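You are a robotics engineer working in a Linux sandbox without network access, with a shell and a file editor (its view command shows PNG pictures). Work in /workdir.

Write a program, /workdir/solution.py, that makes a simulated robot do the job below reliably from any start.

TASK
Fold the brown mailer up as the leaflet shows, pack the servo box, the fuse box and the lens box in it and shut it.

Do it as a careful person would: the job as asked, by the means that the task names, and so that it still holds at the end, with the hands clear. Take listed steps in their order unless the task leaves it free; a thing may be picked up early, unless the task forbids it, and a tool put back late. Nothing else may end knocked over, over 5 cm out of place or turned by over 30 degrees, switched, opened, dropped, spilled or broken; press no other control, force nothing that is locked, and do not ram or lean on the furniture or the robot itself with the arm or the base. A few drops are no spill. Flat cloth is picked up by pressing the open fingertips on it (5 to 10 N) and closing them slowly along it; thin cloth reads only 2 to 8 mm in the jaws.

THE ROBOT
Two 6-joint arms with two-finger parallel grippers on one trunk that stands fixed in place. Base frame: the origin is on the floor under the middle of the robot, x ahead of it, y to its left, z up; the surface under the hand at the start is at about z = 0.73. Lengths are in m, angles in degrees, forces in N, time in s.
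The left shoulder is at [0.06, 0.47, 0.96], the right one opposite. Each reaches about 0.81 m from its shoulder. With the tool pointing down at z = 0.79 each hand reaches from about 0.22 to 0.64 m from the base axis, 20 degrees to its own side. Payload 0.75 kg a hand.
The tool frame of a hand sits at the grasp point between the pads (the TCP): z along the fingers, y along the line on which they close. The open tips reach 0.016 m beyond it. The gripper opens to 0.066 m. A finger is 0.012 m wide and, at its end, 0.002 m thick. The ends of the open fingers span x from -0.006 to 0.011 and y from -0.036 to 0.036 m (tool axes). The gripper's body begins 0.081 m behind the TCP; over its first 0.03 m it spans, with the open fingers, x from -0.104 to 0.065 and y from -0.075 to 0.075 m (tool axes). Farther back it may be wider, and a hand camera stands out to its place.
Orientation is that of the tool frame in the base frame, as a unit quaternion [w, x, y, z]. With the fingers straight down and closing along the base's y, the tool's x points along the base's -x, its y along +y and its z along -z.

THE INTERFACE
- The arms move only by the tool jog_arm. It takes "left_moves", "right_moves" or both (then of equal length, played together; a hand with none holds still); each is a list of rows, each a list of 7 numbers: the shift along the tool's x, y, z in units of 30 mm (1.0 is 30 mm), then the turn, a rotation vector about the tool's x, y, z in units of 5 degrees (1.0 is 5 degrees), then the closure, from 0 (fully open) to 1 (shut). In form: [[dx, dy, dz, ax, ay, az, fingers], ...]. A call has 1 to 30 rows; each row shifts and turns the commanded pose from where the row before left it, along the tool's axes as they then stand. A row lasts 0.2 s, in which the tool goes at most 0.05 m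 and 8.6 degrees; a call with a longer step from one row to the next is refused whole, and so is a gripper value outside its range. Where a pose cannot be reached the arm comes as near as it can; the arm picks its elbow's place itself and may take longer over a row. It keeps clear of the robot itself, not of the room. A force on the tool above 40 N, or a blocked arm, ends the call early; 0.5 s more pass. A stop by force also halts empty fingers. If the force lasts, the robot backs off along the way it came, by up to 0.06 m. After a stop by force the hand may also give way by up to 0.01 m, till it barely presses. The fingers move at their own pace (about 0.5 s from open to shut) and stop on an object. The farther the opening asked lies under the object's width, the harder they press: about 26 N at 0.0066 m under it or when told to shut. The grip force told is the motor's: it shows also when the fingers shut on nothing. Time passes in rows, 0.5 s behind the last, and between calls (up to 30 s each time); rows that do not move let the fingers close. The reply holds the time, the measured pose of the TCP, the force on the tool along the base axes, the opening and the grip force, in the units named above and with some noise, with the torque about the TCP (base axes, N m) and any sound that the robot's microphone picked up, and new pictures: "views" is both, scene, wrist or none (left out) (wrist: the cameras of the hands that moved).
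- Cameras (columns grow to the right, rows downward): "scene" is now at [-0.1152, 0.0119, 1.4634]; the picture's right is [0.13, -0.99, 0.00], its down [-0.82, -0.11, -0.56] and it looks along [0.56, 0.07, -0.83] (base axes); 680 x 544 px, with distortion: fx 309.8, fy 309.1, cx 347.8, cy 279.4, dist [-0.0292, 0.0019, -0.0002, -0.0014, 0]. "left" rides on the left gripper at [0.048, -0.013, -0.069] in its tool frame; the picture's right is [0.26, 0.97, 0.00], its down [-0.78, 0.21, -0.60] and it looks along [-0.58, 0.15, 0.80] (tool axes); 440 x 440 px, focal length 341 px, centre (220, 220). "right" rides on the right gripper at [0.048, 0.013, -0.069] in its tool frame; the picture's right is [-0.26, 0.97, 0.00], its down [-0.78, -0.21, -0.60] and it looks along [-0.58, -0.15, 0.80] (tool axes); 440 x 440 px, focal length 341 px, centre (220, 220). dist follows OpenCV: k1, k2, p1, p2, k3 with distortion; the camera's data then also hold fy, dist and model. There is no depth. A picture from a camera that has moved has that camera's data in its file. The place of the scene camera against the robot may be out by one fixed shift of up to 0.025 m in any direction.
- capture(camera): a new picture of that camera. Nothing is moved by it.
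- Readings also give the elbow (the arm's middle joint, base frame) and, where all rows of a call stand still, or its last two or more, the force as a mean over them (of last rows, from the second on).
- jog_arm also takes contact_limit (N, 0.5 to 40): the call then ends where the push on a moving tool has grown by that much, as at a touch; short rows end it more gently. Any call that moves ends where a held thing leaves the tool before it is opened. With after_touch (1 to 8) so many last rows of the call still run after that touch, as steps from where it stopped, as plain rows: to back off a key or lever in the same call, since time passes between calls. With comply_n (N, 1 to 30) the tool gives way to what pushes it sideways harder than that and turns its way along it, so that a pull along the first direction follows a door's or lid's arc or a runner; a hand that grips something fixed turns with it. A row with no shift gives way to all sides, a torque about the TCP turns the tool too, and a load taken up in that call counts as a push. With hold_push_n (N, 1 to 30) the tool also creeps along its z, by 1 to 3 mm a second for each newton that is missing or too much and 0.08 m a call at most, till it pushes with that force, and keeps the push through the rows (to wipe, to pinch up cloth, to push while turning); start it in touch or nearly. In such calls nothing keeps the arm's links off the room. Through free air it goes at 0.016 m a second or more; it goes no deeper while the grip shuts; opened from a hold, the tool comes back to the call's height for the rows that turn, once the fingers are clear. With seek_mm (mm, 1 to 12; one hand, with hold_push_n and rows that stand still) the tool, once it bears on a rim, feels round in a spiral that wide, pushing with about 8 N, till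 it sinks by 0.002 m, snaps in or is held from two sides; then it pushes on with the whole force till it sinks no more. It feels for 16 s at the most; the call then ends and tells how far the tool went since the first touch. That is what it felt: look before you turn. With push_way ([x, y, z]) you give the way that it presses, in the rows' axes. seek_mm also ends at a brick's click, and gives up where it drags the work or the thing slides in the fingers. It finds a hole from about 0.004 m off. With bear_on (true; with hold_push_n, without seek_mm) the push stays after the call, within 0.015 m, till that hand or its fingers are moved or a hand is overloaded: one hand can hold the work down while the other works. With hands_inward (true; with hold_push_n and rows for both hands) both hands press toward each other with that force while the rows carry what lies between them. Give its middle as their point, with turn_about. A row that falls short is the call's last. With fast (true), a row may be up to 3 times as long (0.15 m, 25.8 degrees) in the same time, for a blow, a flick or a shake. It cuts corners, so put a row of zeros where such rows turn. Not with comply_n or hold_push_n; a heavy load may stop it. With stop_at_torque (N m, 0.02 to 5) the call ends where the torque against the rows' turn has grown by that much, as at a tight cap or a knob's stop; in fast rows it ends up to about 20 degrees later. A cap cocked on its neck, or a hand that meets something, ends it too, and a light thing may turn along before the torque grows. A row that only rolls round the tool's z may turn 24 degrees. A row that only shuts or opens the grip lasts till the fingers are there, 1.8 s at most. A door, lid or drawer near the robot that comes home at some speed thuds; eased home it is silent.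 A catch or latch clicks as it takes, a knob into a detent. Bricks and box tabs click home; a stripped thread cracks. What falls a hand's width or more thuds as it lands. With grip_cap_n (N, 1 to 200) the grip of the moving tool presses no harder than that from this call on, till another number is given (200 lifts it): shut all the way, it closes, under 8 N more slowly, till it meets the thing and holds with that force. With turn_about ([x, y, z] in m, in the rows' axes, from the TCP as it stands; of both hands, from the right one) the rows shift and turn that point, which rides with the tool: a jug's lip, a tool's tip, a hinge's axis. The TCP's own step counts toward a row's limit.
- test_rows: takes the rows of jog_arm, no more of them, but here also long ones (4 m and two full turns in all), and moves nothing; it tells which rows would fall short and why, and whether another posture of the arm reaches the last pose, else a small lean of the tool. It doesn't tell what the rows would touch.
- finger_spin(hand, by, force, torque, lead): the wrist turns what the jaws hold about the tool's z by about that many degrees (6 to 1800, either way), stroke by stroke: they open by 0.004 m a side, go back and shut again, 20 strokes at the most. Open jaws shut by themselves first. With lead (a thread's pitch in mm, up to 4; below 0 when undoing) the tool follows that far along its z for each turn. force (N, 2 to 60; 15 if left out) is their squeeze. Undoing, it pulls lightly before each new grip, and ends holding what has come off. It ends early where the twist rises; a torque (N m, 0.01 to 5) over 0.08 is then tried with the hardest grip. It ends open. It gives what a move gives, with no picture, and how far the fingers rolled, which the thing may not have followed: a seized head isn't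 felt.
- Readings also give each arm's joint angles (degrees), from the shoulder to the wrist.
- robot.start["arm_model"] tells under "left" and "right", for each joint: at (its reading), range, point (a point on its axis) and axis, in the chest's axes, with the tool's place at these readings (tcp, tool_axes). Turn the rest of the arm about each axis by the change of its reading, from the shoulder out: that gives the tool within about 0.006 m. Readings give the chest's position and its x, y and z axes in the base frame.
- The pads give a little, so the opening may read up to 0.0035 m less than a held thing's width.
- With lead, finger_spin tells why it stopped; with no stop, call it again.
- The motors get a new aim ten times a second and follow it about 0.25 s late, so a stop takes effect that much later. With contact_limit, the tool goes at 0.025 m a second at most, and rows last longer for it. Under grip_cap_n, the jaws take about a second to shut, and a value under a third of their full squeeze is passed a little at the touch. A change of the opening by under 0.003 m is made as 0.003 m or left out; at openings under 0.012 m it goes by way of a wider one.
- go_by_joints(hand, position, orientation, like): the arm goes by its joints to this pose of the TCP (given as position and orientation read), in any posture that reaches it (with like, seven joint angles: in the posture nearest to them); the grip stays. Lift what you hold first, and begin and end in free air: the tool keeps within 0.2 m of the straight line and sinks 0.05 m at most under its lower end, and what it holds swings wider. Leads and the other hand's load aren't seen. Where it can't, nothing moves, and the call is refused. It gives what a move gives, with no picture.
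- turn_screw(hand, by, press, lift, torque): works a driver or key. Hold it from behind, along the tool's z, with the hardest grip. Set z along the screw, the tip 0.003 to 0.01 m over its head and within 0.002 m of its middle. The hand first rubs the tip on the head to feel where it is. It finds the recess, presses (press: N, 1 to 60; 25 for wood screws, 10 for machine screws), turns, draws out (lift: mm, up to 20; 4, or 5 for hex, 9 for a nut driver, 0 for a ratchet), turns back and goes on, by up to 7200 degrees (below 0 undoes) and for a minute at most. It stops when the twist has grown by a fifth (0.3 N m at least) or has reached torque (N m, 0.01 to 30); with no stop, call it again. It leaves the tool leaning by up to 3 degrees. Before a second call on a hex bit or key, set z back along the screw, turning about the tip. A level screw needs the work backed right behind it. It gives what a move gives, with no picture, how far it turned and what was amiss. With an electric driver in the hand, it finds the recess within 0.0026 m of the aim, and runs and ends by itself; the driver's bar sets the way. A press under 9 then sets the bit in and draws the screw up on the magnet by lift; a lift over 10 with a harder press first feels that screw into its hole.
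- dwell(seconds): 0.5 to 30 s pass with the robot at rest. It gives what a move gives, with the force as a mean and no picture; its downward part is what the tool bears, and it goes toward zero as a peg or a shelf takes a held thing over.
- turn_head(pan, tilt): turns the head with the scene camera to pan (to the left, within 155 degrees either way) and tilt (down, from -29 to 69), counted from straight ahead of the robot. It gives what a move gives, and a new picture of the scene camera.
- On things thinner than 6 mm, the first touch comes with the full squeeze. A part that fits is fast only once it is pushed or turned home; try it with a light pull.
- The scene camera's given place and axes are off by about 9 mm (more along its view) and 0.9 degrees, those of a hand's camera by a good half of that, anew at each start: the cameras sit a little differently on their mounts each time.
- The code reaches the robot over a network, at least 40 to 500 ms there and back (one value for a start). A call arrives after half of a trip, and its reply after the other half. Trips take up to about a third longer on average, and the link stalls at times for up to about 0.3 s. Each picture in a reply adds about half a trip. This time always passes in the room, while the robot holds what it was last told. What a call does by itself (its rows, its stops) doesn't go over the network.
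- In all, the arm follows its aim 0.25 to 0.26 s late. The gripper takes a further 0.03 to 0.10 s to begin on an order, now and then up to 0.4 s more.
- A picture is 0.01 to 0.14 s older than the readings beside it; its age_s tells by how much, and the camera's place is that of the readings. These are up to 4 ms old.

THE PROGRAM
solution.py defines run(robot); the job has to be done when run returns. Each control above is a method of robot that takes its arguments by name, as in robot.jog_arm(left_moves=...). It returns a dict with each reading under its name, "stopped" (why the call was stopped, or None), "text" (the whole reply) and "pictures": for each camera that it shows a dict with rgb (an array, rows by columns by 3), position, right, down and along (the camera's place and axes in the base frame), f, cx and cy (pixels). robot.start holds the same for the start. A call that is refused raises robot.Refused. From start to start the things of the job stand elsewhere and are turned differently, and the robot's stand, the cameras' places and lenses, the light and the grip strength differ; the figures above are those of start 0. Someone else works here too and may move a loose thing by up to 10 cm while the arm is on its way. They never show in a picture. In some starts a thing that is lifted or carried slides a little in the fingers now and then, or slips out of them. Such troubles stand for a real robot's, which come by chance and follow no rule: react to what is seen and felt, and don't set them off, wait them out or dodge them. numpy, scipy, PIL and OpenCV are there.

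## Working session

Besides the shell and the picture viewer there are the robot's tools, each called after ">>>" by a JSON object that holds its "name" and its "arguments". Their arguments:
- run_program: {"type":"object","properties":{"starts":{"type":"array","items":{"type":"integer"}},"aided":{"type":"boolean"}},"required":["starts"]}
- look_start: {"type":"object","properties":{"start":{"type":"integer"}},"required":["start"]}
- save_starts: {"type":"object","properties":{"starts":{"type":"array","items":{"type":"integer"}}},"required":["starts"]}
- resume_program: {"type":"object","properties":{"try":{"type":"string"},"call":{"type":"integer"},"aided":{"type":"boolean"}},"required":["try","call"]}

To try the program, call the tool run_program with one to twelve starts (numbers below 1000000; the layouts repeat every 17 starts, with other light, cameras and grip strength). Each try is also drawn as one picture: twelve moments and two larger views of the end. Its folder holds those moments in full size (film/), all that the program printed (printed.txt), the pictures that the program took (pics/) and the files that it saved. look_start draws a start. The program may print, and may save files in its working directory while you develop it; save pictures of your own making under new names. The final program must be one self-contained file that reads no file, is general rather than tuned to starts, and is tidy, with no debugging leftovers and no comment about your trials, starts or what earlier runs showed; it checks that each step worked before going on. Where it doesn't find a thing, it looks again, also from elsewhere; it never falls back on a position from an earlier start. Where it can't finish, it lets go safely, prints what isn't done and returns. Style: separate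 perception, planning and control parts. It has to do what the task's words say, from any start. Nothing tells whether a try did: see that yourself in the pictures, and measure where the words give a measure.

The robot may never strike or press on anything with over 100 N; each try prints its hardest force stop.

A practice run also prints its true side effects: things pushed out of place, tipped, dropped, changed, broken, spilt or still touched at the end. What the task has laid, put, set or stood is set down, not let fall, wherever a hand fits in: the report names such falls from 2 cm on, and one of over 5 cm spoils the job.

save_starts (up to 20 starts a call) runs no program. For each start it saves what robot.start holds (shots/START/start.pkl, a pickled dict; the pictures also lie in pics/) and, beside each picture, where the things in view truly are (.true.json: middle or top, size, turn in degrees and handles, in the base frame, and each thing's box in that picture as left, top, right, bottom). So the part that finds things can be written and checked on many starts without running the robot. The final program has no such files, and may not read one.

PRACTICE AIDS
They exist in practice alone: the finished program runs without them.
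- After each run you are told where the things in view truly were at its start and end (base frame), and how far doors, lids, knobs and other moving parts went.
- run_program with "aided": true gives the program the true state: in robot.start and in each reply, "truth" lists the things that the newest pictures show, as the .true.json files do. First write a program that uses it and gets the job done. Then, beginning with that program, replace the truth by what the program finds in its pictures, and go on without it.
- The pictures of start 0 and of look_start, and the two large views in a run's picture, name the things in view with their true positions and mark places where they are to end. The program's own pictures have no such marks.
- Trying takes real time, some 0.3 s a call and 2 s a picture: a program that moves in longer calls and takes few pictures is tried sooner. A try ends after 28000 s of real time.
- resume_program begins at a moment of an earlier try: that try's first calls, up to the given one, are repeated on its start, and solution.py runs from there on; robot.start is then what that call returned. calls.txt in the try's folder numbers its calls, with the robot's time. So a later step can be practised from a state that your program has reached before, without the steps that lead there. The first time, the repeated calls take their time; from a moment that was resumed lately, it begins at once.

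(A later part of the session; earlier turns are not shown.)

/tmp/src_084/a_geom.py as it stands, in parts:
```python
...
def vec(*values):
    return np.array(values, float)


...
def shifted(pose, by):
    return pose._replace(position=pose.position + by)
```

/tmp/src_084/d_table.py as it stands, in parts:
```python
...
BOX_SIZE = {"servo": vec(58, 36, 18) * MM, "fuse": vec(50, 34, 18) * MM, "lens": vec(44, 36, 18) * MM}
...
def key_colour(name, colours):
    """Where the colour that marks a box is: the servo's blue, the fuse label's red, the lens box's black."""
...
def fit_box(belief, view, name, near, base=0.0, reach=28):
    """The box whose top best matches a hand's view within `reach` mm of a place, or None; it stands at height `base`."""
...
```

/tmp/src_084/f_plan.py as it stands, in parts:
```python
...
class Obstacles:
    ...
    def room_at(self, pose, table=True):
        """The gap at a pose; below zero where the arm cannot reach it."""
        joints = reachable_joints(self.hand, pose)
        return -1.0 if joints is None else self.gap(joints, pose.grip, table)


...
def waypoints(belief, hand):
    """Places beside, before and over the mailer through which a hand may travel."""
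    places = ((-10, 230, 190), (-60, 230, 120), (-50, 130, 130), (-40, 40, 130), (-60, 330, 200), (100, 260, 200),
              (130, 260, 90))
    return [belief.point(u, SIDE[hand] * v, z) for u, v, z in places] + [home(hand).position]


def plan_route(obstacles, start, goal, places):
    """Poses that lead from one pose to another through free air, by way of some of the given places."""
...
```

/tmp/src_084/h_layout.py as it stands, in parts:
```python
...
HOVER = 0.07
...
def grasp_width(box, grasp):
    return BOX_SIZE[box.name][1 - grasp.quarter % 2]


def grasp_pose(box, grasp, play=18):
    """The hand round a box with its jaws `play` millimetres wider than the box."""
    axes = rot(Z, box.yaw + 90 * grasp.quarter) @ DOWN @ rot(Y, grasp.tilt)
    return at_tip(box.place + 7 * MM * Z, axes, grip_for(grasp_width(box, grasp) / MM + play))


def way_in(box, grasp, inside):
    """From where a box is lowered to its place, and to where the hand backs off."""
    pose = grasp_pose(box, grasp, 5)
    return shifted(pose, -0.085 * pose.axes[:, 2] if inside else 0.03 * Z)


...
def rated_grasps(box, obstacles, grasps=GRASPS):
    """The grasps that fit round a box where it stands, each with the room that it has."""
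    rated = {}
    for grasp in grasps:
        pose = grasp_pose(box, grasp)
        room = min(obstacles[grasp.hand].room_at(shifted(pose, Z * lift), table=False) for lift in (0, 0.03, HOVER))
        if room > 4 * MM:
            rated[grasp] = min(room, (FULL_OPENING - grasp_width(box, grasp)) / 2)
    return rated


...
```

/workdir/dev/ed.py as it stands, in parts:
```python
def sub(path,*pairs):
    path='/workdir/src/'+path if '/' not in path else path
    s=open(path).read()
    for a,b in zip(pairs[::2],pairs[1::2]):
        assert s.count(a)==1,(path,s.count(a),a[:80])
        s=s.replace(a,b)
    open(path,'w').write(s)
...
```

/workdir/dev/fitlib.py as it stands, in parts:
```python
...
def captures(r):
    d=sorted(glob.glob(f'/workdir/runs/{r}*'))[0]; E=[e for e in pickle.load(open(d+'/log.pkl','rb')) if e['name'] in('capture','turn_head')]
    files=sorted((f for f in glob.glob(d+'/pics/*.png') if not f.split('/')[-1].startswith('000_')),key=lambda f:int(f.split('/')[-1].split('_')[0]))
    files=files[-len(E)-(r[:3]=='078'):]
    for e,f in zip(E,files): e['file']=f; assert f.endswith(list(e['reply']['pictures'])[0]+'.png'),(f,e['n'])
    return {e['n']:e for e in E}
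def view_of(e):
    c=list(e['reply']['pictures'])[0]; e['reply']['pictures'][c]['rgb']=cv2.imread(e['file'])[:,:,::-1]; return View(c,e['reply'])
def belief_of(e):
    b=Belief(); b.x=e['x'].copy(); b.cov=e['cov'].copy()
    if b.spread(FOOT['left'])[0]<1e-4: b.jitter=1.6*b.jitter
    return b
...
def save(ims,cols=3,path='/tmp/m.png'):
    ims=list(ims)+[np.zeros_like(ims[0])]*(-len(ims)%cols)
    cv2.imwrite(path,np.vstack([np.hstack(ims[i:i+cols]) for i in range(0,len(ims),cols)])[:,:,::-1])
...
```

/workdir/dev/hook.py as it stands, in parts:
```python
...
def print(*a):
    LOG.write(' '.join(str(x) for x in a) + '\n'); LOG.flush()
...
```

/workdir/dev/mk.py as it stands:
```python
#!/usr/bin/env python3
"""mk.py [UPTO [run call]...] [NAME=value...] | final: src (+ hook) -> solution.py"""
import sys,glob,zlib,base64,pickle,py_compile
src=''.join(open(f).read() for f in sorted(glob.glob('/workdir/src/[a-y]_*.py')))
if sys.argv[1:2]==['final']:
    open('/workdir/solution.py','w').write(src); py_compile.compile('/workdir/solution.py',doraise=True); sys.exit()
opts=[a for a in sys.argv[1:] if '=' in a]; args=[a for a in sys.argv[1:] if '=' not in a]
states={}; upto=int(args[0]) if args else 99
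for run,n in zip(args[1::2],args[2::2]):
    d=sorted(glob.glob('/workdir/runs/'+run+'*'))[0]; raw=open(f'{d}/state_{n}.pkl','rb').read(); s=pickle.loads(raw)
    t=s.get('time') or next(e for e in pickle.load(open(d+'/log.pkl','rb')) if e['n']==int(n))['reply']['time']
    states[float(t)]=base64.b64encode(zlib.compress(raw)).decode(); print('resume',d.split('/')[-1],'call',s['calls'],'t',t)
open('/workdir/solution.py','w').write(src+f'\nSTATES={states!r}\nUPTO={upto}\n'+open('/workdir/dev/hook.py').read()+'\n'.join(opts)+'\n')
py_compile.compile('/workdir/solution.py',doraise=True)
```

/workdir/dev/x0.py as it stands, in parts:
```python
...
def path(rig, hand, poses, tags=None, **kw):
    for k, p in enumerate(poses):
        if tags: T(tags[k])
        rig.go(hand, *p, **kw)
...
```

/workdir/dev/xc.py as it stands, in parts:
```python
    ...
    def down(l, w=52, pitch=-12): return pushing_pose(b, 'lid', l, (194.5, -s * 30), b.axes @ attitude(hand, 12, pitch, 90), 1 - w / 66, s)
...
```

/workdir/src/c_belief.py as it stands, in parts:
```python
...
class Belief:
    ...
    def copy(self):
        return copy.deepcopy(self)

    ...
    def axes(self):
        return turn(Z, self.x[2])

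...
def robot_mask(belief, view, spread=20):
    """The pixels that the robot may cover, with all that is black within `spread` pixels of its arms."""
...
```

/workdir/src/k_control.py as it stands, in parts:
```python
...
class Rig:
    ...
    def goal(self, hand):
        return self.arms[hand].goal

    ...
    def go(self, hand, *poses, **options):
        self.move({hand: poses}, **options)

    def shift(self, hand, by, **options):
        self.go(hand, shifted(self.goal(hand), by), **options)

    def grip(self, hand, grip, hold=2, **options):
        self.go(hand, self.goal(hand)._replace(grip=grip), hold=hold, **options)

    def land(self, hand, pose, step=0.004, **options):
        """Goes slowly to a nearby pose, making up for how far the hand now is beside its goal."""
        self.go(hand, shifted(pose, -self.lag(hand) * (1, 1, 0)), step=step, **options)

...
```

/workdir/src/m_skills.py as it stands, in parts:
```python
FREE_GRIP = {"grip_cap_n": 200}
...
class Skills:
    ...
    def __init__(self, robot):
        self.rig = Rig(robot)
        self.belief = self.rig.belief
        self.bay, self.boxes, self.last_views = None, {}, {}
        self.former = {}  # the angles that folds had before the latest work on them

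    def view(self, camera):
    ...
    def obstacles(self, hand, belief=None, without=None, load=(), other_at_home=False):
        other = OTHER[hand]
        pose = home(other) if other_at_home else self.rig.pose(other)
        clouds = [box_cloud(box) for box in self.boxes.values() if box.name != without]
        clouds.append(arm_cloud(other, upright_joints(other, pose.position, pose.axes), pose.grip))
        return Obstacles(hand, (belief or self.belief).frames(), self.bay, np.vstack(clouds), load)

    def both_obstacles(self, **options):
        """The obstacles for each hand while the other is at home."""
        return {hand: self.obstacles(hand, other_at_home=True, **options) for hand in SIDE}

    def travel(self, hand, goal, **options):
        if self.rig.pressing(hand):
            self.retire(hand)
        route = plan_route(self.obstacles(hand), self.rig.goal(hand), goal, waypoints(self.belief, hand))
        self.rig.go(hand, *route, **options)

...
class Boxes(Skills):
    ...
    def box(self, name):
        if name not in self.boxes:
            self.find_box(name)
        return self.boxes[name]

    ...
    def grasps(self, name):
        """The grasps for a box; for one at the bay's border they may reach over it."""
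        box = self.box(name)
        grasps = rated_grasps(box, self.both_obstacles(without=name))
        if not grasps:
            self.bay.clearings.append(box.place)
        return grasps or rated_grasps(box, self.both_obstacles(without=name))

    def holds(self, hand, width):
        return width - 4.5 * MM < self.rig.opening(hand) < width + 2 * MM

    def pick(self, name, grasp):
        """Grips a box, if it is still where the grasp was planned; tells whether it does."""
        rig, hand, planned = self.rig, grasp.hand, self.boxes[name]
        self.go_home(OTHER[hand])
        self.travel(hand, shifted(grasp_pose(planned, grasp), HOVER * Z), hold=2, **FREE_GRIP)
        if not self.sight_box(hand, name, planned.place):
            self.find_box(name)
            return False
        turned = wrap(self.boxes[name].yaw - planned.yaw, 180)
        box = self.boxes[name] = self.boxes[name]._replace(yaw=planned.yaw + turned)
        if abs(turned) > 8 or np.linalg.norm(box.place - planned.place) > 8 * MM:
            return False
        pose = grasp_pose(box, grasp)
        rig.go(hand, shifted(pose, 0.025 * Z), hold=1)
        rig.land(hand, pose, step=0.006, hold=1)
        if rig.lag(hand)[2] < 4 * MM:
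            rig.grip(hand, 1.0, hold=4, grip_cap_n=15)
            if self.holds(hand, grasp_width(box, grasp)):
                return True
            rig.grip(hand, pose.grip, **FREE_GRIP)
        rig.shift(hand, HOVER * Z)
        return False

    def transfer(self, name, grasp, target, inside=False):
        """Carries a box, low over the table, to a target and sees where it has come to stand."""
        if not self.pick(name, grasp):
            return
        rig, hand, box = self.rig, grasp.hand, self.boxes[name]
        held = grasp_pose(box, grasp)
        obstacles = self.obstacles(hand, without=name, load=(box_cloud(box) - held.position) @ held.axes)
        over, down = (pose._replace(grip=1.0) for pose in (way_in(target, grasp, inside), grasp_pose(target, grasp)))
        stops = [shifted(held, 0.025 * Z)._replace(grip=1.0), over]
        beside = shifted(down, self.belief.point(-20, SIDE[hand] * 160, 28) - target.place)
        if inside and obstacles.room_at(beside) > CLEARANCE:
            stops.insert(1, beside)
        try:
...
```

```bash
cd /workdir; cat dev/fitlib.py | head -50; cat dev/hook.py
```

```text
import sys; sys.path.insert(0,'/workdir/dev')
from lib import *
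TRUE_NAME = {'front': 'front wall', 'back': 'back wall', 'lid': 'lid', 'tuck': 'tuck flap'}
for _s in SIDE:
    TRUE_NAME.update({_s + ' front ear': _s + ' front ear', _s + ' back ear': _s + ' back ear', _s + ' wing': _s + ' lid wing',
                      _s + ' outer': _s + ' outer wall', _s + ' top': _s + ' wall top', _s + ' inner': _s + ' inner wall'})
def short(n): return ''.join(w[0] for w in n.split())
def captures(r):
    d=sorted(glob.glob(f'/workdir/runs/{r}*'))[0]; E=[e for e in pickle.load(open(d+'/log.pkl','rb')) if e['name'] in('capture','turn_head')]
    files=sorted((f for f in glob.glob(d+'/pics/*.png') if not f.split('/')[-1].startswith('000_')),key=lambda f:int(f.split('/')[-1].split('_')[0]))
    files=files[-len(E)-(r[:3]=='078'):]
    for e,f in zip(E,files): e['file']=f; assert f.endswith(list(e['reply']['pictures'])[0]+'.png'),(f,e['n'])
    return {e['n']:e for e in E}
def view_of(e):
    c=list(e['reply']['pictures'])[0]; e['reply']['pictures'][c]['rgb']=cv2.imread(e['file'])[:,:,::-1]; return View(c,e['reply'])
def belief_of(e):
    b=Belief(); b.x=e['x'].copy(); b.cov=e['cov'].copy()
    if b.spread(FOOT['left'])[0]<1e-4: b.jitter=1.6*b.jitter
    return b
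def true_belief(e):
    b=Belief(); b.x=e['x'].copy(); b.cov=e['cov'].copy(); T=e['truth']
    for n,t in TRUE_NAME.items():
        if t in T: b.reset(FOLD[n],np.radians(T[t]['now']),1e-4)
    m=T['brown mailer']; b.reset(POSE,vec(*m['centre'][:2],np.radians(m['yaw']+90)),1e-4); return b
def overlay(b,v,scale=1.5,crop=None):
    e=visible_edges(b,v); im=cv2.resize(v.rgb,None,fx=scale,fy=scale,interpolation=cv2.INTER_CUBIC)
    m=cv2.resize(robot_mask(b,v),None,fx=scale,fy=scale)>0; im[m]=im[m]*0.7+vec(0,0,40)
    for p,o in zip(e.pixels,e.outline):
        a,c=((p[[0,-1]]+0.5)*scale-0.5)*16
        cv2.line(im,tuple(a.astype(int)),tuple(c.astype(int)),(255,0,0) if o else (0,255,0),1,cv2.LINE_AA,4)
    if v.name=='scene':
        c=(b.camera(v).project(b.point(30,0,60))*scale).astype(int); h=330; im=np.pad(im,((h,h),(h,h),(0,0)))[c[1]:c[1]+2*h,c[0]:c[0]+2*h]
    return im
def save(ims,cols=3,path='/tmp/m.png'):
    ims=list(ims)+[np.zeros_like(ims[0])]*(-len(ims)%cols)
    cv2.imwrite(path,np.vstack([np.hstack(ims[i:i+cols]) for i in range(0,len(ims),cols)])[:,:,::-1])
def true_pose(T):
    m=T['brown mailer']; src=[vec(0,0)]; dst=[vec(*m['centre'][:2])]
    piv={'front wall':(-56.5,0),'back wall':(56.5,0),'left outer wall':(0,93),'right outer wall':(0,-93)}
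    if abs(T.get('back wall',{}).get('now',0))<1: piv.update({'left inner wall':(0,159),'right inner wall':(0,-159),'left wall top':(0,152.3),'right wall top':(0,-152.3),'lid':(115.8,0),'tuck flap':(225.5,0)})
    for n,p in piv.items():
        if n in T: src.append(vec(*p)*MM); dst.append(vec(*T[n]['pivot'][:2]))
    src,dst=np.array(src),np.array(dst); a,c=src-src.mean(0),dst-dst.mean(0); y0=np.radians(m['yaw']+90)
    yaw=np.arctan2((a[:,0]*c[:,1]-a[:,1]*c[:,0]).sum()+0.004*np.sin(y0),(a*c).sum()+0.004*np.cos(y0))
    return vec(*(dst.mean(0)-turn(Z,yaw)[:2,:2]@src.mean(0)),yaw)
class Still:
    Refused=Exception
    def __init__(s,reply): s.start=reply
def job_at(run,n):
    """A Job with the belief and readings of call n, and the bay and boxes of the checkpoint before."""

import pickle, base64, zlib, sys, time as _time, traceback
np.set_printoptions(precision=1, suppress=True, linewidth=200)
LOG = open('log.txt', 'w')
_print = print
def print(*a):
    LOG.write(' '.join(str(x) for x in a) + '\n'); LOG.flush()
def fmt(v, n=0): return ','.join(f'{x:.{n}f}' for x in v)
TRUE_NAME = {'front': 'front wall', 'back': 'back wall', 'lid': 'lid', 'tuck': 'tuck flap'}
for _s in SIDE:
    TRUE_NAME.update({_s + ' front ear': _s + ' front ear', _s + ' back ear': _s + ' back ear', _s + ' wing': _s + ' lid wing',
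                      _s + ' outer': _s + ' outer wall', _s + ' top': _s + ' wall top', _s + ' inner': _s + ' inner wall'})
def short(n): return ''.join(w[0] for w in n.split())
class Dev:
    calls = 0; truth = {}; seen = set(); derived = set(); log = []; step = 0; job = None
def absorb(r):
    Dev.seen = set(); Dev.derived = set()
    for t in r.get('truth', []):
        n = t['name'].replace('brown mailer ', ''); Dev.truth[n] = t; Dev.seen.add(n)
    m = Dev.truth.get('brown mailer')
    for w, sign in (('front', -1), ('back', 1)):
        ears = [Dev.truth[f'{s} {w} ear'] for s in SIDE if f'{s} {w} ear' in Dev.seen]
        if m and ears and w + ' wall' not in Dev.seen and Dev.truth.get(w + ' wall', {}).get('now', 0) > 30:
            a = np.mean([vec(*e['axis']) * np.sign(e['axis'][2]) for e in ears], 0); u = rot(Z, m['yaw'] + 90) @ X
            Dev.truth[w + ' wall'] = dict(Dev.truth[w + ' wall'], now=round(float(np.degrees(np.arctan2(a[2], sign * a @ u))), 1)); Dev.derived.add(w + ' wall')
def true_folds(seen=False): return {n: Dev.truth[t]['now'] for n, t in TRUE_NAME.items() if t in Dev.truth and (not seen or t in Dev.seen | Dev.derived)}
def true_text():
    m = Dev.truth.get('brown mailer')
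    if not m: return ''
    return f"M{fmt(1000*vec(*m['centre'][:2]))},{wrap(m['yaw']+90, 360):.0f}" + (f",t{m['tilt']:.0f} " if m['tilt'] > 0.9 else ' ') + ' '.join(f"{short(n)}={a:.0f}" for n, a in true_folds(True).items() if abs(a) > 1.9)
SKIP = {'call', 'play', 'follow', 'move', 'go', 'view', 'act', '<lambda>', 'ensure', 'reach_fold', '<listcomp>', 'run', '<module>', 'logged_look', 'checked_ensure', 'logged_move', 'shift', 'command_by_joints', 'main', 'logged_sight'}
def tag():
    names, f = [], sys._getframe(1)
    while f:
        if f.f_code.co_filename == tag.__code__.co_filename and f.f_code.co_name not in SKIP: names.append(f.f_code.co_name)
        f = f.f_back
    return '/'.join(names[::-1][1:][-3:])
_call = Rig.call
def call(self, name, **kw):
    r = _call(self, name, **kw); Dev.calls += 1; absorb(r)
    hands = [h for h in SIDE if h + '_moves' in kw]
    Dev.log.append(dict(n=Dev.calls, name=name, reply={k: (v if k != 'pictures' else {c: {a: b for a, b in p.items() if a != 'rgb'} for c, p in v.items()}) for k, v in r.items() if k not in ('truth',)}, truth=dict(Dev.truth), seen=set(Dev.seen), x=self.belief.x.copy(), cov=self.belief.cov.copy() if name == 'capture' else None,
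                        arms={h: (self.arms[h].joints.copy(), self.arms[h].slack.copy(), self.arms[h].push.copy()) for h in hands}, tag=tag()))
    extra = [l[:110] for l in r['text'].split('\n') if not l.startswith(('time', 'left_', 'right_', 'chest', 'head pan', 'left joints allow', 'right joints allow')) and 'stops so far' not in l]
    if name == 'capture': Dev.pictures.append((kw['camera'], true_folds(True))); return r
    out = f"#{Dev.calls} {tag()}"
    for h in hands:
        out += f" {h[0]}:{fmt(1000*self.belief.axes.T@(self.tip(h)-self.belief.origin))} e{fmt(1000*self.lag(h))} F{fmt(r[h+'_contact_force'])} w{1000*self.opening(h):.1f}/{r[h+'_finger_force']:.0f}"
    print(out, '|', true_text(), *(['!!'] + extra if extra and name == 'jog_arm' else []))
    return r
Rig.call = call
Dev.pictures = []
def true_pose(b):
    m = Dev.truth['brown mailer']; src = [vec(0, 0)]; dst = [vec(*m['centre'][:2])]
    piv = {'front': (-56.5, 0), 'back': (56.5, 0), 'left outer': (0, 93), 'right outer': (0, -93)}
    for n, p in piv.items():
        if TRUE_NAME[n] in Dev.seen: src.append(vec(*p) * MM); dst.append(vec(*Dev.truth[TRUE_NAME[n]]['pivot'][:2]))
    src, dst = np.array(src), np.array(dst); a, c = src - src.mean(0), dst - dst.mean(0); y0 = np.radians(m['yaw'] + 90)
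    yaw = np.arctan2((a[:, 0] * c[:, 1] - a[:, 1] * c[:, 0]).sum() + 0.004 * np.sin(y0), (a * c).sum() + 0.004 * np.cos(y0))
    return vec(*(dst.mean(0) - turn(Z, yaw)[:2, :2] @ src.mean(0)), yaw)
_look = Skills.look
def logged_look(self, *hands, **kw):
    Dev.pictures = []; t = _time.process_time(); o = _look(self, *hands, **kw); b = self.belief
    seen = {}
    for _, folds in Dev.pictures: seen.update(folds)
    text = ''
    if 'brown mailer' in Dev.truth:
        d = b.x[POSE] - true_pose(b); text = f"dP{fmt(1000*d[:2],1)},{np.degrees(wrap(d[2])):.1f} "
    for n in HINGES:
        true = seen.get(n); s = np.degrees(b.spread(FOLD[n]))
        if true is not None and abs(b.fold(n) - true) > 2.5:
            text += f"{short(n)}={b.fold(n):.0f}~{s:.0f}({true:.0f})! "
            if abs(b.fold(n) - true) > max(5, 3 * s):
                text += 'FALSE '
                if CHEAT: b.expect(n, true, 2)
        elif s > 3: text += f"{short(n)}={b.fold(n):.0f}~{s:.0f} "
    print(f"#{Dev.calls} LOOK {tag()} {','.join(hands)} {_time.process_time()-t:.1f}s {text}" + (f"unseen {set(('scene',)+hands)-o.seen} " if len(o.seen) <= len(hands) else '') + (f"missed {[short(m) for m in o.missed]}" if o.missed else ''))
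    return o
Skills.look = logged_look
_sight = Boxes.sight_box
def logged_sight(self, hand, name, near):
    ok = _sight(self, hand, name, near); t = next((t for n, t in Dev.truth.items() if n.startswith(name)), None); text = ''
    if ok: box = self.boxes[name]; text = f"{fmt(1000*box.place[:2])},{box.yaw:.0f}"
    if t: text += f" true {fmt(1000*vec(*t['centre']))},{t['yaw']:.0f}" + (f" tilt {t['tilt']:.0f}" if t.get('tilt', 0) > 1 else '')
    print(f"#{Dev.calls} SIGHT {tag()} {hand} {name} {ok} {text}")
    return ok
Boxes.sight_box = logged_sight
def checkpoint(job, name):
    rig = job.rig
    arms = {h: dict(a.__dict__, goal=tuple(a.goal), command=tuple(a.command)) for h, a in rig.arms.items()}
    views = {c: dict(v.__dict__, rgb=v.rgb.shape, smooth=None) for c, v in job.last_views.items()}
    extra = {k: v for k, v in job.__dict__.items() if k not in ('rig', 'belief', 'bay', 'boxes', 'last_views')}
    pickle.dump(dict(time=rig.reply['time'], calls=Dev.calls, step=Dev.step, truth=Dev.truth, belief=rig.belief.__dict__, arms=arms, clicks=rig.clicks, views=views, extra=extra,
                     bay=job.bay and tuple(job.bay), boxes={n: tuple(b) for n, b in job.boxes.items()}), open(f'state_{Dev.calls}.pkl', 'wb'))
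    print(f"== {Dev.calls} t={rig.reply['time']:.0f} {name}", true_text())
class Abort(Exception): pass
Dev.tries = {}; Dev.first = 0; BUDGET = 1100; RETRIES = 2
_ensure = Skills.ensure
def checked_ensure(self, aim, done, act, *a, **kw):
    def main():
        Dev.tries[aim] = Dev.tries.get(aim, 0) + 1
        checkpoint(self, aim)
        if Dev.calls - Dev.first > BUDGET or (Dev.tries[aim] > RETRIES and not aim.startswith(('move', 'tow', 'fold the back part', 'pack'))): raise Abort(aim)
        act()
    return _ensure(self, aim, done, main, *a, **kw)
Skills.ensure = checked_ensure
def begin(robot):
    job = Job(robot); rig = job.rig
    if STATES and robot.start['time'] > 1:
        s = pickle.loads(zlib.decompress(base64.b64decode(STATES[min(STATES, key=lambda t: abs(t - robot.start['time']))])))
        Dev.calls, Dev.truth, Dev.step, rig.clicks = s['calls'], s['truth'], s['step'], s['clicks']; rig.belief.__dict__.update(s['belief']); job.__dict__.update(s['extra'])
        for h, a in s['arms'].items(): rig.arms[h].__dict__.update(a, goal=Pose(*a['goal']), command=Pose(*a['command']))
        job.bay = s['bay'] and Bay(*s['bay']); job.boxes = {n: Box(*b) for n, b in s['boxes'].items()}
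        for c, v in s['views'].items():
            job.last_views[c] = View.__new__(View); job.last_views[c].__dict__.update(v, rgb=np.zeros(v['rgb'], np.uint8))
    absorb(robot.start); Dev.first = Dev.calls
    return job
def run(robot):
    job = Dev.job = begin(robot); steps = job.steps(); result = 'DONE'
    try:
        for Dev.step in range(Dev.step, min(UPTO, len(steps))):
            checkpoint(job, 'STEP ' + steps[Dev.step][0]); steps[Dev.step][1]()
        Dev.step += 1; checkpoint(job, 'END')
        if UPTO >= len(steps): job.let_go()
    except (Failure, Abort) as failure:
        result = f'STOPPED in {steps[min(Dev.step, len(steps) - 1)][0]}: {failure}'
    except Exception:
        print(traceback.format_exc()); result = 'CRASH'
    print('RESULT', result, f"t={job.rig.reply['time']:.0f} cpu={_time.process_time():.0f}", true_text()); _print(result)
    pickle.dump(Dev.log, open('log.pkl', 'wb'))
_move = Rig.move
def logged_move(self, paths, *a, **kw):
    if self.belief.spread(POSE)[0] < 0.02 and NEAR:
        fr = self.belief.frames(); up = [n for n in PANELS if fr[n][0][2, 2] < 0.95]; low = {}
        fine = subdivide({h: [self.goal(h)] + list(p) for h, p in paths.items()}, 0.02, 10)
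        for h, path in fine.items():
            o = OTHER[h]; tree = cKDTree(body_cloud(fine[o][-1] if o in fine else self.goal(o)))
            for p in path:
                B = body_cloud(p); g = {short(n): panel_gap(fr, n, B) for n in up}
                g['table'] = B[:, 2].min() - TABLE; g['hand'] = tree.query(B[::3], distance_upper_bound=0.03)[0].min()
                g['plate'] = np.hypot(np.maximum(B[:, 0] - 0.18, 0), np.maximum(B[:, 2] - 0.83, 0)).min()
                for k, v in g.items(): low[h[0] + ':' + k] = min(low.get(h[0] + ':' + k, 1), v)
        bad = [f'{k}={1000*v:.0f}' for k, v in low.items() if v < 0.004]
        if bad: print('   near', *bad)
    return _move(self, paths, *a, **kw)
Rig.move = logged_move
NEAR = True
CHEAT = False
```

```bash
cd /workdir; export OMP_NUM_THREADS=1; cat > /tmp/bx.py <<'E'
import sys; sys.path.insert(0,'/workdir/dev')
from fitlib import *
import inspect as I
src=I.getsource(fit_box) if 0 else None
ims=[]
for run,n,near in (('085_start15',64,(0.459,-0.06)),('085_start3',209,(0.370,-0.205))):
    C=captures(run); e=C[n]; v=view_of(e); b=belief_of(e)
    im=v.rgb.copy(); m=robot_mask(b,v,0)>0; k=key_colour('servo',v.smooth)
    im2=im.copy(); im2[m]=im2[m]*0.5+vec(100,0,0); im2[k]=(0,255,0)
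    ims+=[im,im2]
    print(fit_box(b,v,'servo',vec(*near,0)))
save(ims,4)
E
python3 /tmp/bx.py
```

```text
None
None
```

View /tmp/m.png

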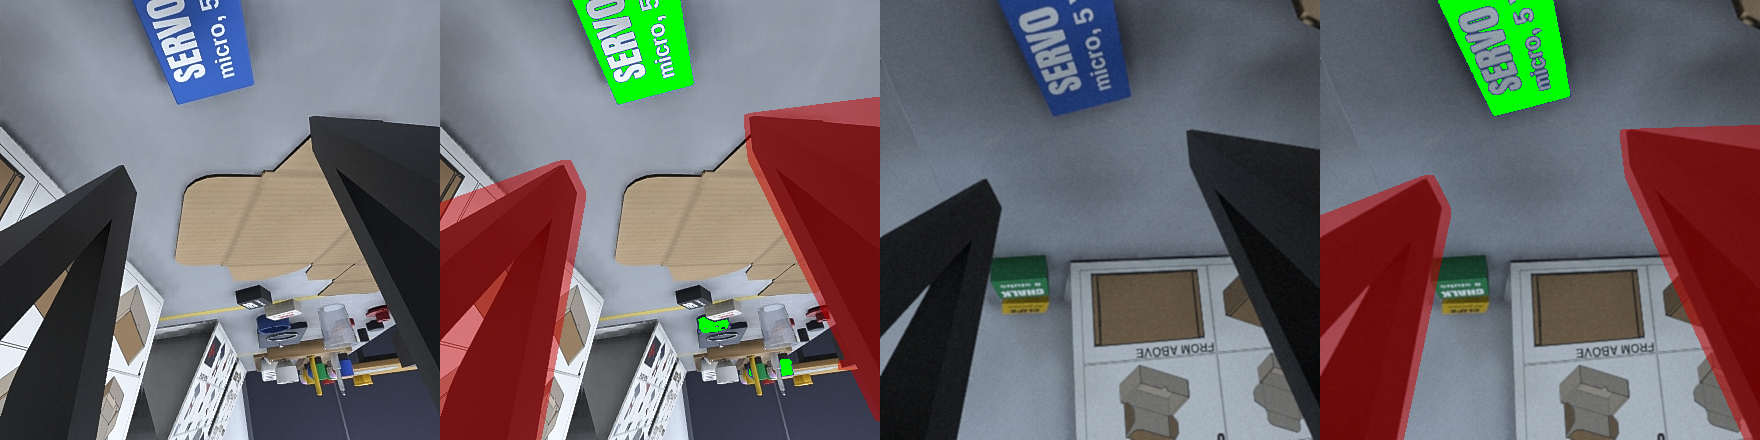

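```bash
cd /workdir; cat src/k_control.py; cat dev/ed.py
```

```text
# ----------------------------------------------------------------------------
# Control
# ----------------------------------------------------------------------------

SAG_PER_METRE = np.radians([0, 2.65, 1.3, 5.5, 5.5, 0])
UNLOADED_PLAY = np.radians([0.3, 0.22, 0.29, 0.22, 0.13, 0.34])
JOINT_STIFFNESS = vec(55, 265, 227, 37, 37, 10)


def blend(a, b, share):
    swing = from_rotvec(share * to_rotvec(a.axes.T @ b.axes))
    return Pose(a.position + share * (b.position - a.position), a.axes @ swing, b.grip)


def steps_between(a, b, step, step_angle):
    angle = np.degrees(np.linalg.norm(to_rotvec(a.axes.T @ b.axes)))
    return max(1, int(np.ceil(max(np.linalg.norm(b.position - a.position) / step, angle / step_angle) - 1e-6)))


def subdivide(paths, step, step_angle):
    """The paths of one or two hands, cut together into short steps; their first poses are left out."""
    length = max(len(path) for path in paths.values())
    paths = {hand: path + path[-1:] * (length - len(path)) for hand, path in paths.items()}
    fine = {hand: [] for hand in paths}
    for k in range(1, length):
        count = max(steps_between(path[k - 1], path[k], step, step_angle) for path in paths.values())
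        for hand, path in paths.items():
            fine[hand] += [blend(path[k - 1], path[k], (i + 1) / count) for i in range(count)]
    return fine


def jog_row(a, b):
    shift = a.axes.T @ (b.position - a.position) / 0.03
    swing = np.degrees(to_rotvec(a.axes.T @ b.axes)) / 5
    return [float(value) for value in (*shift, *swing, b.grip)]


class Arm:
    """What an arm was last told: the true pose wanted, and the command that makes up for its errors.

    `push` is the force that the hand is to exert at `pusher`, a point in the tool's frame.
    """

    def __init__(self, hand, goal, command, joints):
        self.hand, self.goal, self.command, self.joints = hand, goal, command, joints
        self.slack, self.push, self.pusher = np.zeros(6), np.zeros(3), TIP
        self.carrying = False

    def command_for(self, pose, belief):
        zeros, foot = belief.x[ZEROS[self.hand]], belief.x[FOOT[self.hand]]
        true = inverse_kinematics(self.hand, pose.position - foot, pose.axes, self.joints + zeros)
        if true is None:
            raise Failure(f"the {self.hand} arm cannot reach {np.round(pose.position, 3)}")
        tool, axes, pivots, directions = chain(self.hand, true)
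        sag = SAG_PER_METRE * (directions * np.cross(tool - 0.12 * axes[:, 2] - pivots, -Z)).sum(1)
        torques = (directions * np.cross(tool + axes @ self.pusher - pivots, self.push)).sum(1)
        joints = true - zeros + torques / JOINT_STIFFNESS
        play = UNLOADED_PLAY + 0.42 * np.abs(sag)
        self.slack = np.clip(self.slack + 6 * (joints - self.joints), -play, play)
        self.joints, self.goal = joints, pose
        return Pose(*chain(self.hand, joints + self.slack - sag)[:2], pose.grip)


class Rig:
    """Moves the hands in true coordinates, with the calibration held in the belief."""

    def __init__(self, robot):
        self.robot, self.reply, self.belief, self.arms = robot, robot.start, Belief(), {}
        self.clicks, self.last_moved = 0, "left"
        for hand in SIDE:
            self.resync(hand, 0.0)

    def call(self, name, **arguments):
        try:
            reply = getattr(self.robot, name)(**arguments)
        except self.robot.Refused as refusal:
            raise Failure(f"{name} was refused ({refusal})") from refusal
        self.clicks += str(reply.get("heard")).count("click")
        self.reply = {**self.reply, "pictures": {}, "heard": None, **reply}
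        return self.reply

    def resync(self, hand, grip, command=None):
        """Takes the arm's command to be its measured pose, as it is after a stop."""
        command = command or Pose(*read_pose(self.reply, hand), grip)
        self.arms[hand] = Arm(hand, self.pose(hand, grip), command, read_joints(self.reply, hand))

    def pose(self, hand, grip=None):
        tool = self.belief.arm(hand, read_joints(self.reply, hand))[:2]
        return Pose(*tool, self.arms[hand].goal.grip if grip is None else grip)

    def goal(self, hand):
        return self.arms[hand].goal

    def opening(self, hand):
        return self.reply[hand + "_gripper_width"]

    def grips(self, hand):
        return self.goal(hand).grip == 1 and self.opening(hand) > MM

    def tip(self, hand, finger=0):
        position, axes, _ = self.pose(hand)
        return position + axes @ (TIP + Y * finger * self.opening(hand) / 2)

    def torque(self, hand):
        return vec(*self.reply[hand + "_wrist_torque"])

    def lag(self, hand):
        return self.pose(hand).position - self.goal(hand).position

    def jump(self, hand, pose):
        """Goes by the joints to a pose in free air; the command is then known exactly."""
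        self.command_by_joints(hand, pose)
        self.resync(hand, self.goal(hand).grip, self.arms[hand].command)

    def command_by_joints(self, hand, pose):
        x, y, z, w = Rotation.from_matrix(pose.axes).as_quat()
        self.call("go_by_joints", hand=hand, position=[float(c) for c in pose.position],
                  orientation=[float(c) for c in (w, x, y, z)])
        self.arms[hand].command = pose._replace(grip=self.arms[hand].command.grip)

    def move(self, paths, step=0.03, step_angle=6.5, hold=0, **options):
        """Moves one or both hands along straight lines through poses."""
        wanted = subdivide({h: [self.goal(h)] + list(path) for h, path in paths.items()}, step, step_angle)
        commands = {h: [self.arms[h].command_for(p, self.belief) for p in path]
                    for h, path in wanted.items()}
        self.follow({h: path + path[-1:] * hold for h, path in commands.items()}, options)

    def follow(self, commands, options):
        while any(commands.values()):
            commands = subdivide({h: [self.arms[h].command] + path for h, path in commands.items()}, 0.048, 8.4)
            played = self.play({h: path[:30] for h, path in commands.items()}, options)
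            commands = {h: path[played:] for h, path in commands.items()}

    def play(self, commands, options):
        """Sends one call's worth of commands and tells how many of them were carried out."""
        rows = {h + "_moves": [jog_row(a, b) for a, b in zip([self.arms[h].command] + path, path)]
                for h, path in commands.items()}
        reply = self.call("jog_arm", **rows, **options)
        row = re.search(r"stopped in row (\d+)", reply["text"])
        played = int(row.group(1)) if row else max(len(path) for path in commands.values())
        for hand, path in commands.items():
            self.arms[hand].command, self.last_moved = path[played - 1], hand
        stop = reply["stopped"] or ("out of reach" if "out of reach" in reply["text"] else "")
        if stop:
            if not self.is_harmless(stop, reply["text"], commands):
                for hand in SIDE:
                    self.resync(hand, self.arms[hand].command.grip)
                raise Failure(f"a move was cut short ({stop})")
            self.take_up_again()
        return played

    def is_harmless(self, stop, text, hands):
        if stop == "out of reach":
            shortfalls = re.findall(r"short by ([\d.]+) m and ([\d.]+) degrees", text)
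            return bool(shortfalls) and all(float(way) < 0.012 and float(angle) < 5 for way, angle in shortfalls)
        return "left the tool" in stop and not any(self.arms[hand].carrying for hand in hands)

    def take_up_again(self):
        """Restores the commands after a harmless stop, which may have changed them."""
        for hand, arm in self.arms.items():
            try:
                self.command_by_joints(hand, arm.command)
            except Failure:
                self.command_by_joints(hand, Pose(*read_pose(self.reply, hand), arm.command.grip))

    def go(self, hand, *poses, **options):
        self.move({hand: poses}, **options)

    def shift(self, hand, by, **options):
        self.go(hand, shifted(self.goal(hand), by), **options)

    def grip(self, hand, grip, hold=2, **options):
        self.go(hand, self.goal(hand)._replace(grip=grip), hold=hold, **options)

    def land(self, hand, pose, step=0.004, **options):
        """Goes slowly to a nearby pose, making up for how far the hand now is beside its goal."""
        self.go(hand, shifted(pose, -self.lag(hand) * (1, 1, 0)), step=step, **options)

    def back_out(self, hand, distance, **options):
        self.shift(hand, -distance * self.goal(hand).axes[:, 2], **options)

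    def exert(self, hand, force, finger=0, at=TIP):
        """Sets the force that a point of a finger is to exert in the moves that follow."""
        self.arms[hand].push = np.zeros(3) + force
        self.arms[hand].pusher = at + Y * finger * self.opening(hand) / 2

    def press(self, hand, force, finger=0):
        """Makes a hand push down with a force where it stands; 0 lets go."""
        start = self.arms[hand].push
        for share in (0.4, 1.0) if force else (1.0,):
            self.exert(hand, start + share * (-Z * force - start), finger)
            self.go(hand, self.goal(hand))

    def pressing(self, hand):
        return self.arms[hand].push.any()

    def wait(self, seconds):
        for waited in range(0, seconds, 30):
            self.call("dwell", seconds=min(30, seconds - waited))

    def view(self, camera):
        return View(camera, self.call("capture", camera=camera))
def sub(path,*pairs):
    path='/workdir/src/'+path if '/' not in path else path
    s=open(path).read()
    for a,b in zip(pairs[::2],pairs[1::2]):
        assert s.count(a)==1,(path,s.count(a),a[:80])
        s=s.replace(a,b)
    open(path,'w').write(s)
def between(path,start,end,text):
    path='/workdir/src/'+path if '/' not in path else path
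    s=open(path).read(); assert s.count(start)==1,(path,s.count(start),start); a=s.index(start); b=s.index(end,a+1) if end else len(s)
    open(path,'w').write(s[:a]+text+s[b:])
```

```bash
cd /workdir; export OMP_NUM_THREADS=1; cp -r src /tmp/src_085b; cd dev; python3 - <<'E'
from ed import *
sub('h_layout.py',
'''def way_in(box, grasp, inside):''',
'''def hover_pose(box, grasp):
    """From where the hand's camera looks at a box that it is to grip or has set down."""
    pose = grasp_pose(box, grasp)
    return shifted(pose, -HOVER * pose.axes[:, 2])


def way_in(box, grasp, inside):''',
'''        room = min(obstacles[grasp.hand].room_at(shifted(pose, Z * lift), table=False) for lift in (0, 0.03, HOVER))
''',
'''        room = min(obstacles[grasp.hand].room_at(stop, table=False) for stop in (pose, shifted(pose, 0.03 * Z), hover_pose(box, grasp)))
''')
sub('m_skills.py',
'''        self.bay, self.boxes, self.last_views = None, {}, {}
''','''        self.bay, self.boxes, self.last_views = None, {}, {}
        self.failed_grasps = {name: [] for name in BOX_SIZE}
''',
'''        box = self.box(name)
        grasps = rated_grasps(box, self.both_obstacles(without=name))
        if not grasps:
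            self.bay.clearings.append(box.place)
        return grasps or rated_grasps(box, self.both_obstacles(without=name))
''','''        box = self.box(name)
        grasps = rated_grasps(box, self.both_obstacles(without=name))
        if not grasps:
            self.bay.clearings.append(box.place)
            grasps = rated_grasps(box, self.both_obstacles(without=name))
        return {grasp: room / (1 + self.failed_grasps[name].count(grasp)) for grasp, room in grasps.items()}
''',
'''        self.travel(hand, shifted(grasp_pose(planned, grasp), HOVER * Z), hold=2, **FREE_GRIP)
''','''        self.travel(hand, hover_pose(planned, grasp), hold=2, **FREE_GRIP)
''',
'''        rig.shift(hand, HOVER * Z)
        return False
''','''        rig.go(hand, shifted(pose, 0.025 * Z), hover_pose(box, grasp))
        return False
''',
'''        if not self.pick(name, grasp):
            return
''','''        self.failed_grasps[name].append(grasp)
        if not self.pick(name, grasp):
            return
''',
'''        except Failure:
            del self.boxes[name]
            raise
        finally:
            rig.arms[hand].carrying = False
        self.boxes[name] = target
        rig.grip(hand, grasp_pose(target, grasp, 5).grip, **FREE_GRIP)
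        rig.go(hand, shifted(way_in(target, grasp, inside), 0 * Z if inside else 0.04 * Z), step=0.02, hold=2)
''','''        except Failure:
            del self.boxes[name]
            if rig.arms[hand].carrying and self.holds(hand, grasp_width(box, grasp)):
                rig.go(hand, *plan_route(obstacles, rig.goal(hand), stops[0], waypoints(self.belief, hand)), hold=1)
                rig.land(hand, held._replace(grip=1.0), hold=1)
            raise
        finally:
            rig.arms[hand].carrying = False
        self.boxes[name], self.failed_grasps[name] = target, []
        rig.grip(hand, grasp_pose(target, grasp, 5).grip, **FREE_GRIP)
        rig.go(hand, way_in(target, grasp, inside), *([] if inside else [hover_pose(target, grasp)]), step=0.02, hold=2)
''')
E
cd ..; cat src/f_plan.py | sed -n 1,140p
```

```text
# ----------------------------------------------------------------------------
# Planning
# ----------------------------------------------------------------------------

def attitude(hand, lean, pitch=0, spin=0):
    """Tool axes in the mailer's frame, from fingers down and closing along v.

    The hand leans toward its own side and pitches toward the lid; a spin of 90 degrees
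    turns its camera toward its own side.
    """
    s = SIDE[hand]
    return rot(Y, pitch) @ rot(X, -s * lean) @ rot(Z, -s * spin) @ DOWN


def home(hand):
    """Where a hand waits, out of the scene camera's way."""
    return Pose(vec(0.27, SIDE[hand] * 0.40, 0.96), DOWN, 0.0)


def above(pose, back=0.06):
    return shifted(pose, -back * pose.axes[:, 2] + Z * 0.02)


def swung(pose, pivot, axis, degrees):
    rotation = rot(axis, degrees)
    return Pose(pivot + rotation @ (pose.position - pivot), rotation @ pose.axes, pose.grip)


def off_table(pose, height=4 * MM):
    return shifted(pose, Z * max(0, TABLE + height - finger_cloud(pose)[:, 2].min()))


def between_keys(keys, at):
    """A row between those of a table of key values; `at` counts rows."""
    return [np.interp(at, range(len(keys)), column) for column in np.transpose(keys)]


def finger_cloud(pose, finger=0):
    plus, minus = both_fingers(FINGER_POINTS, FULL_OPENING * (1 - pose.grip))
    return pose.position + {1: plus, -1: minus, 0: np.vstack([plus, minus])}[finger] @ pose.axes.T


def body_cloud(pose):
    return pose.position + BODY_POINTS @ pose.axes.T


def distance_map(outline):
    """Distance (m) from an outline on a millimetre grid, with the grid's corner."""
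    corner = outline[:, :2].min(0) - 40 * MM
    cells = (outline[:, 1::-1] - corner[::-1]) / MM
    outside = np.ones(tuple(np.ceil(cells.max(0)[::-1]).astype(int) + 41), np.uint8)
    cv2.fillPoly(outside, [np.round(cells).astype(np.int32)], 0)
    return cv2.distanceTransform(outside, cv2.DIST_L2, 5) * MM, corner


PANEL_DISTANCE = {name: distance_map(panel.outline) for name, panel in PANELS.items()}


def beside_panel(name, flat):
    """How far points in flat coordinates lie beside a panel's outline (40 mm at most)."""
    distance, corner = PANEL_DISTANCE[name]
    cells = np.clip(np.round((flat[:, :2] - corner) / MM).astype(int), 0, np.array(distance.shape) - 1)
    return distance[cells[:, 0], cells[:, 1]]


def panel_gap(frames, name, points):
    flat = (points - frames[name][1]) @ frames[name][0]
    return np.hypot(beside_panel(name, flat), flat[:, 2] - CARD / 2).min() - CARD / 2


JOINT_RANGE = np.radians([(-170, 170), (-100, 68), (22, 160), (-165, 165), (8, 122), (-170, 170)])
CLEARANCE = 14 * MM
LEAFLET_SLOPE = 0.2


def reachable_joints(hand, pose):
    q = upright_joints(hand, pose.position, pose.axes)
    return q if q is not None and np.all((q > JOINT_RANGE[:, 0]) & (q < JOINT_RANGE[:, 1])) else None


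def arm_cloud(hand, joints, grip):
    """Points on the fingers, the hand and the forearm."""
    position, axes, pivots, directions = chain(hand, joints)
    pose = Pose(position, axes, grip)
    ring = 35 * MM * np.array([directions[2], -directions[2], *(s * np.cross(*directions[2:4]) for s in (1, -1))])
    forearm = (np.linspace(pivots[2], pivots[3], 16)[:, None] + ring).reshape(-1, 3)
    return np.vstack([finger_cloud(pose)[::4], body_cloud(pose), forearm])


def box_cloud(box):
    length, width, height = BOX_SIZE[box.name] / MM
    corners = box_corners((-length / 2, -width / 2, 0), (length / 2, width / 2, height))
    return box.place + surface_points(corners, 5 * MM) @ rot(Z, box.yaw).T


def room_gap(bay, points):
    """How far points stay from the robot's plate, the leaflets and the things in the next bay.

    The bay's clearings are places where a box was seen, so that nothing else stands there.
    """
    x, y, height = (points - Z * TABLE).T

    def corner(beside, over):
        return np.hypot(np.maximum(beside, 0), np.maximum(over, 0)).min()

    to_leaflet, to_line = bay.far + LEAFLET_SLOPE * height - x, bay.left - y
    for place in bay.clearings:
        to_line[np.hypot(x - place[0], y - place[1]) < 0.08] = 0.1
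    return min(corner(x - PLATE_FRONT, height + TABLE - PLATE_TOP) - 8 * MM, to_leaflet.min(),
               corner(to_leaflet - 0.06, to_line + 0.01),
               corner(to_line + 0.035, height - 0.075), corner(to_line + 0.13, height - 0.11))


def panel_outlines(frames):
    return {name: PANELS[name].outline @ rotation.T + shift for name, (rotation, shift) in frames.items()}


class Obstacles:
    """What a hand keeps clear of: the mailer, the bay's bounds, and `others`, points on boxes and the other arm.

    `load` holds points on what the hand carries, in the tool's frame.
    """

    def __init__(self, hand, frames, bay, others, load=()):
        self.hand, self.frames, self.bay = hand, frames, bay
        self.raised = [name for name, outline in panel_outlines(frames).items() if outline[:, 2].max() > TABLE + 6 * MM]
        self.others, self.load = cKDTree(np.reshape(others, (-1, 3))), np.reshape(load, (-1, 3))

    def gap(self, joints, grip, table=True):
        position, axes = chain(self.hand, joints)[:2]
        points = np.vstack([arm_cloud(self.hand, joints, grip), position + self.load @ axes.T])
        return min(points[:, 2].min() - TABLE - CARD if table else np.inf, room_gap(self.bay, points),
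                   self.others.query(points[::2], distance_upper_bound=0.06)[0].min(),
                   *(panel_gap(self.frames, name, points) for name in self.raised))

    def room_at(self, pose, table=True):
        """The gap at a pose; below zero where the arm cannot reach it."""
        joints = reachable_joints(self.hand, pose)
        return -1.0 if joints is None else self.gap(joints, pose.grip, table)
```

```bash
cd /workdir; export OMP_NUM_THREADS=1; timeout 500 python3 dev/dry.py -q 99 3 15 2>&1 | tail -30 | cut -c1-200; python3 dev/mk.py 99 CHEAT=True RETRIES=8
```

```text
start 3 [-0.278  0.352  0.605] left
   PARK servo ('right', 0, 18) [ 0.373 -0.202] -> [ 0.475 -0.208] 90
   pack servo ('right', 2, 18) [ 0.475 -0.208] -> [ 0.386 -0.032] 0
   pack fuse ('left', 1, 26) [0.292 0.298] -> [0.406 0.025] 90
   pack lens ('left', 1, 0) [0.476 0.29 ] -> [0.361 0.025] 90
  calls 488 sim 1144s cpu 22s
start 15 [-0.228  0.402  0.555] left
   PARK servo ('right', 0, 26) [ 0.45  -0.067] -> [ 0.512 -0.158] 45
   pack servo ('right', 0, 18) [ 0.512 -0.158] -> [ 0.386 -0.015] 0
   pack fuse ('left', 3, 26) [0.394 0.412] -> [0.406 0.042] 90
   pack lens ('left', 1, 0) [0.439 0.321] -> [0.361 0.042] 90
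  calls 491 sim 1171s cpu 21s
```

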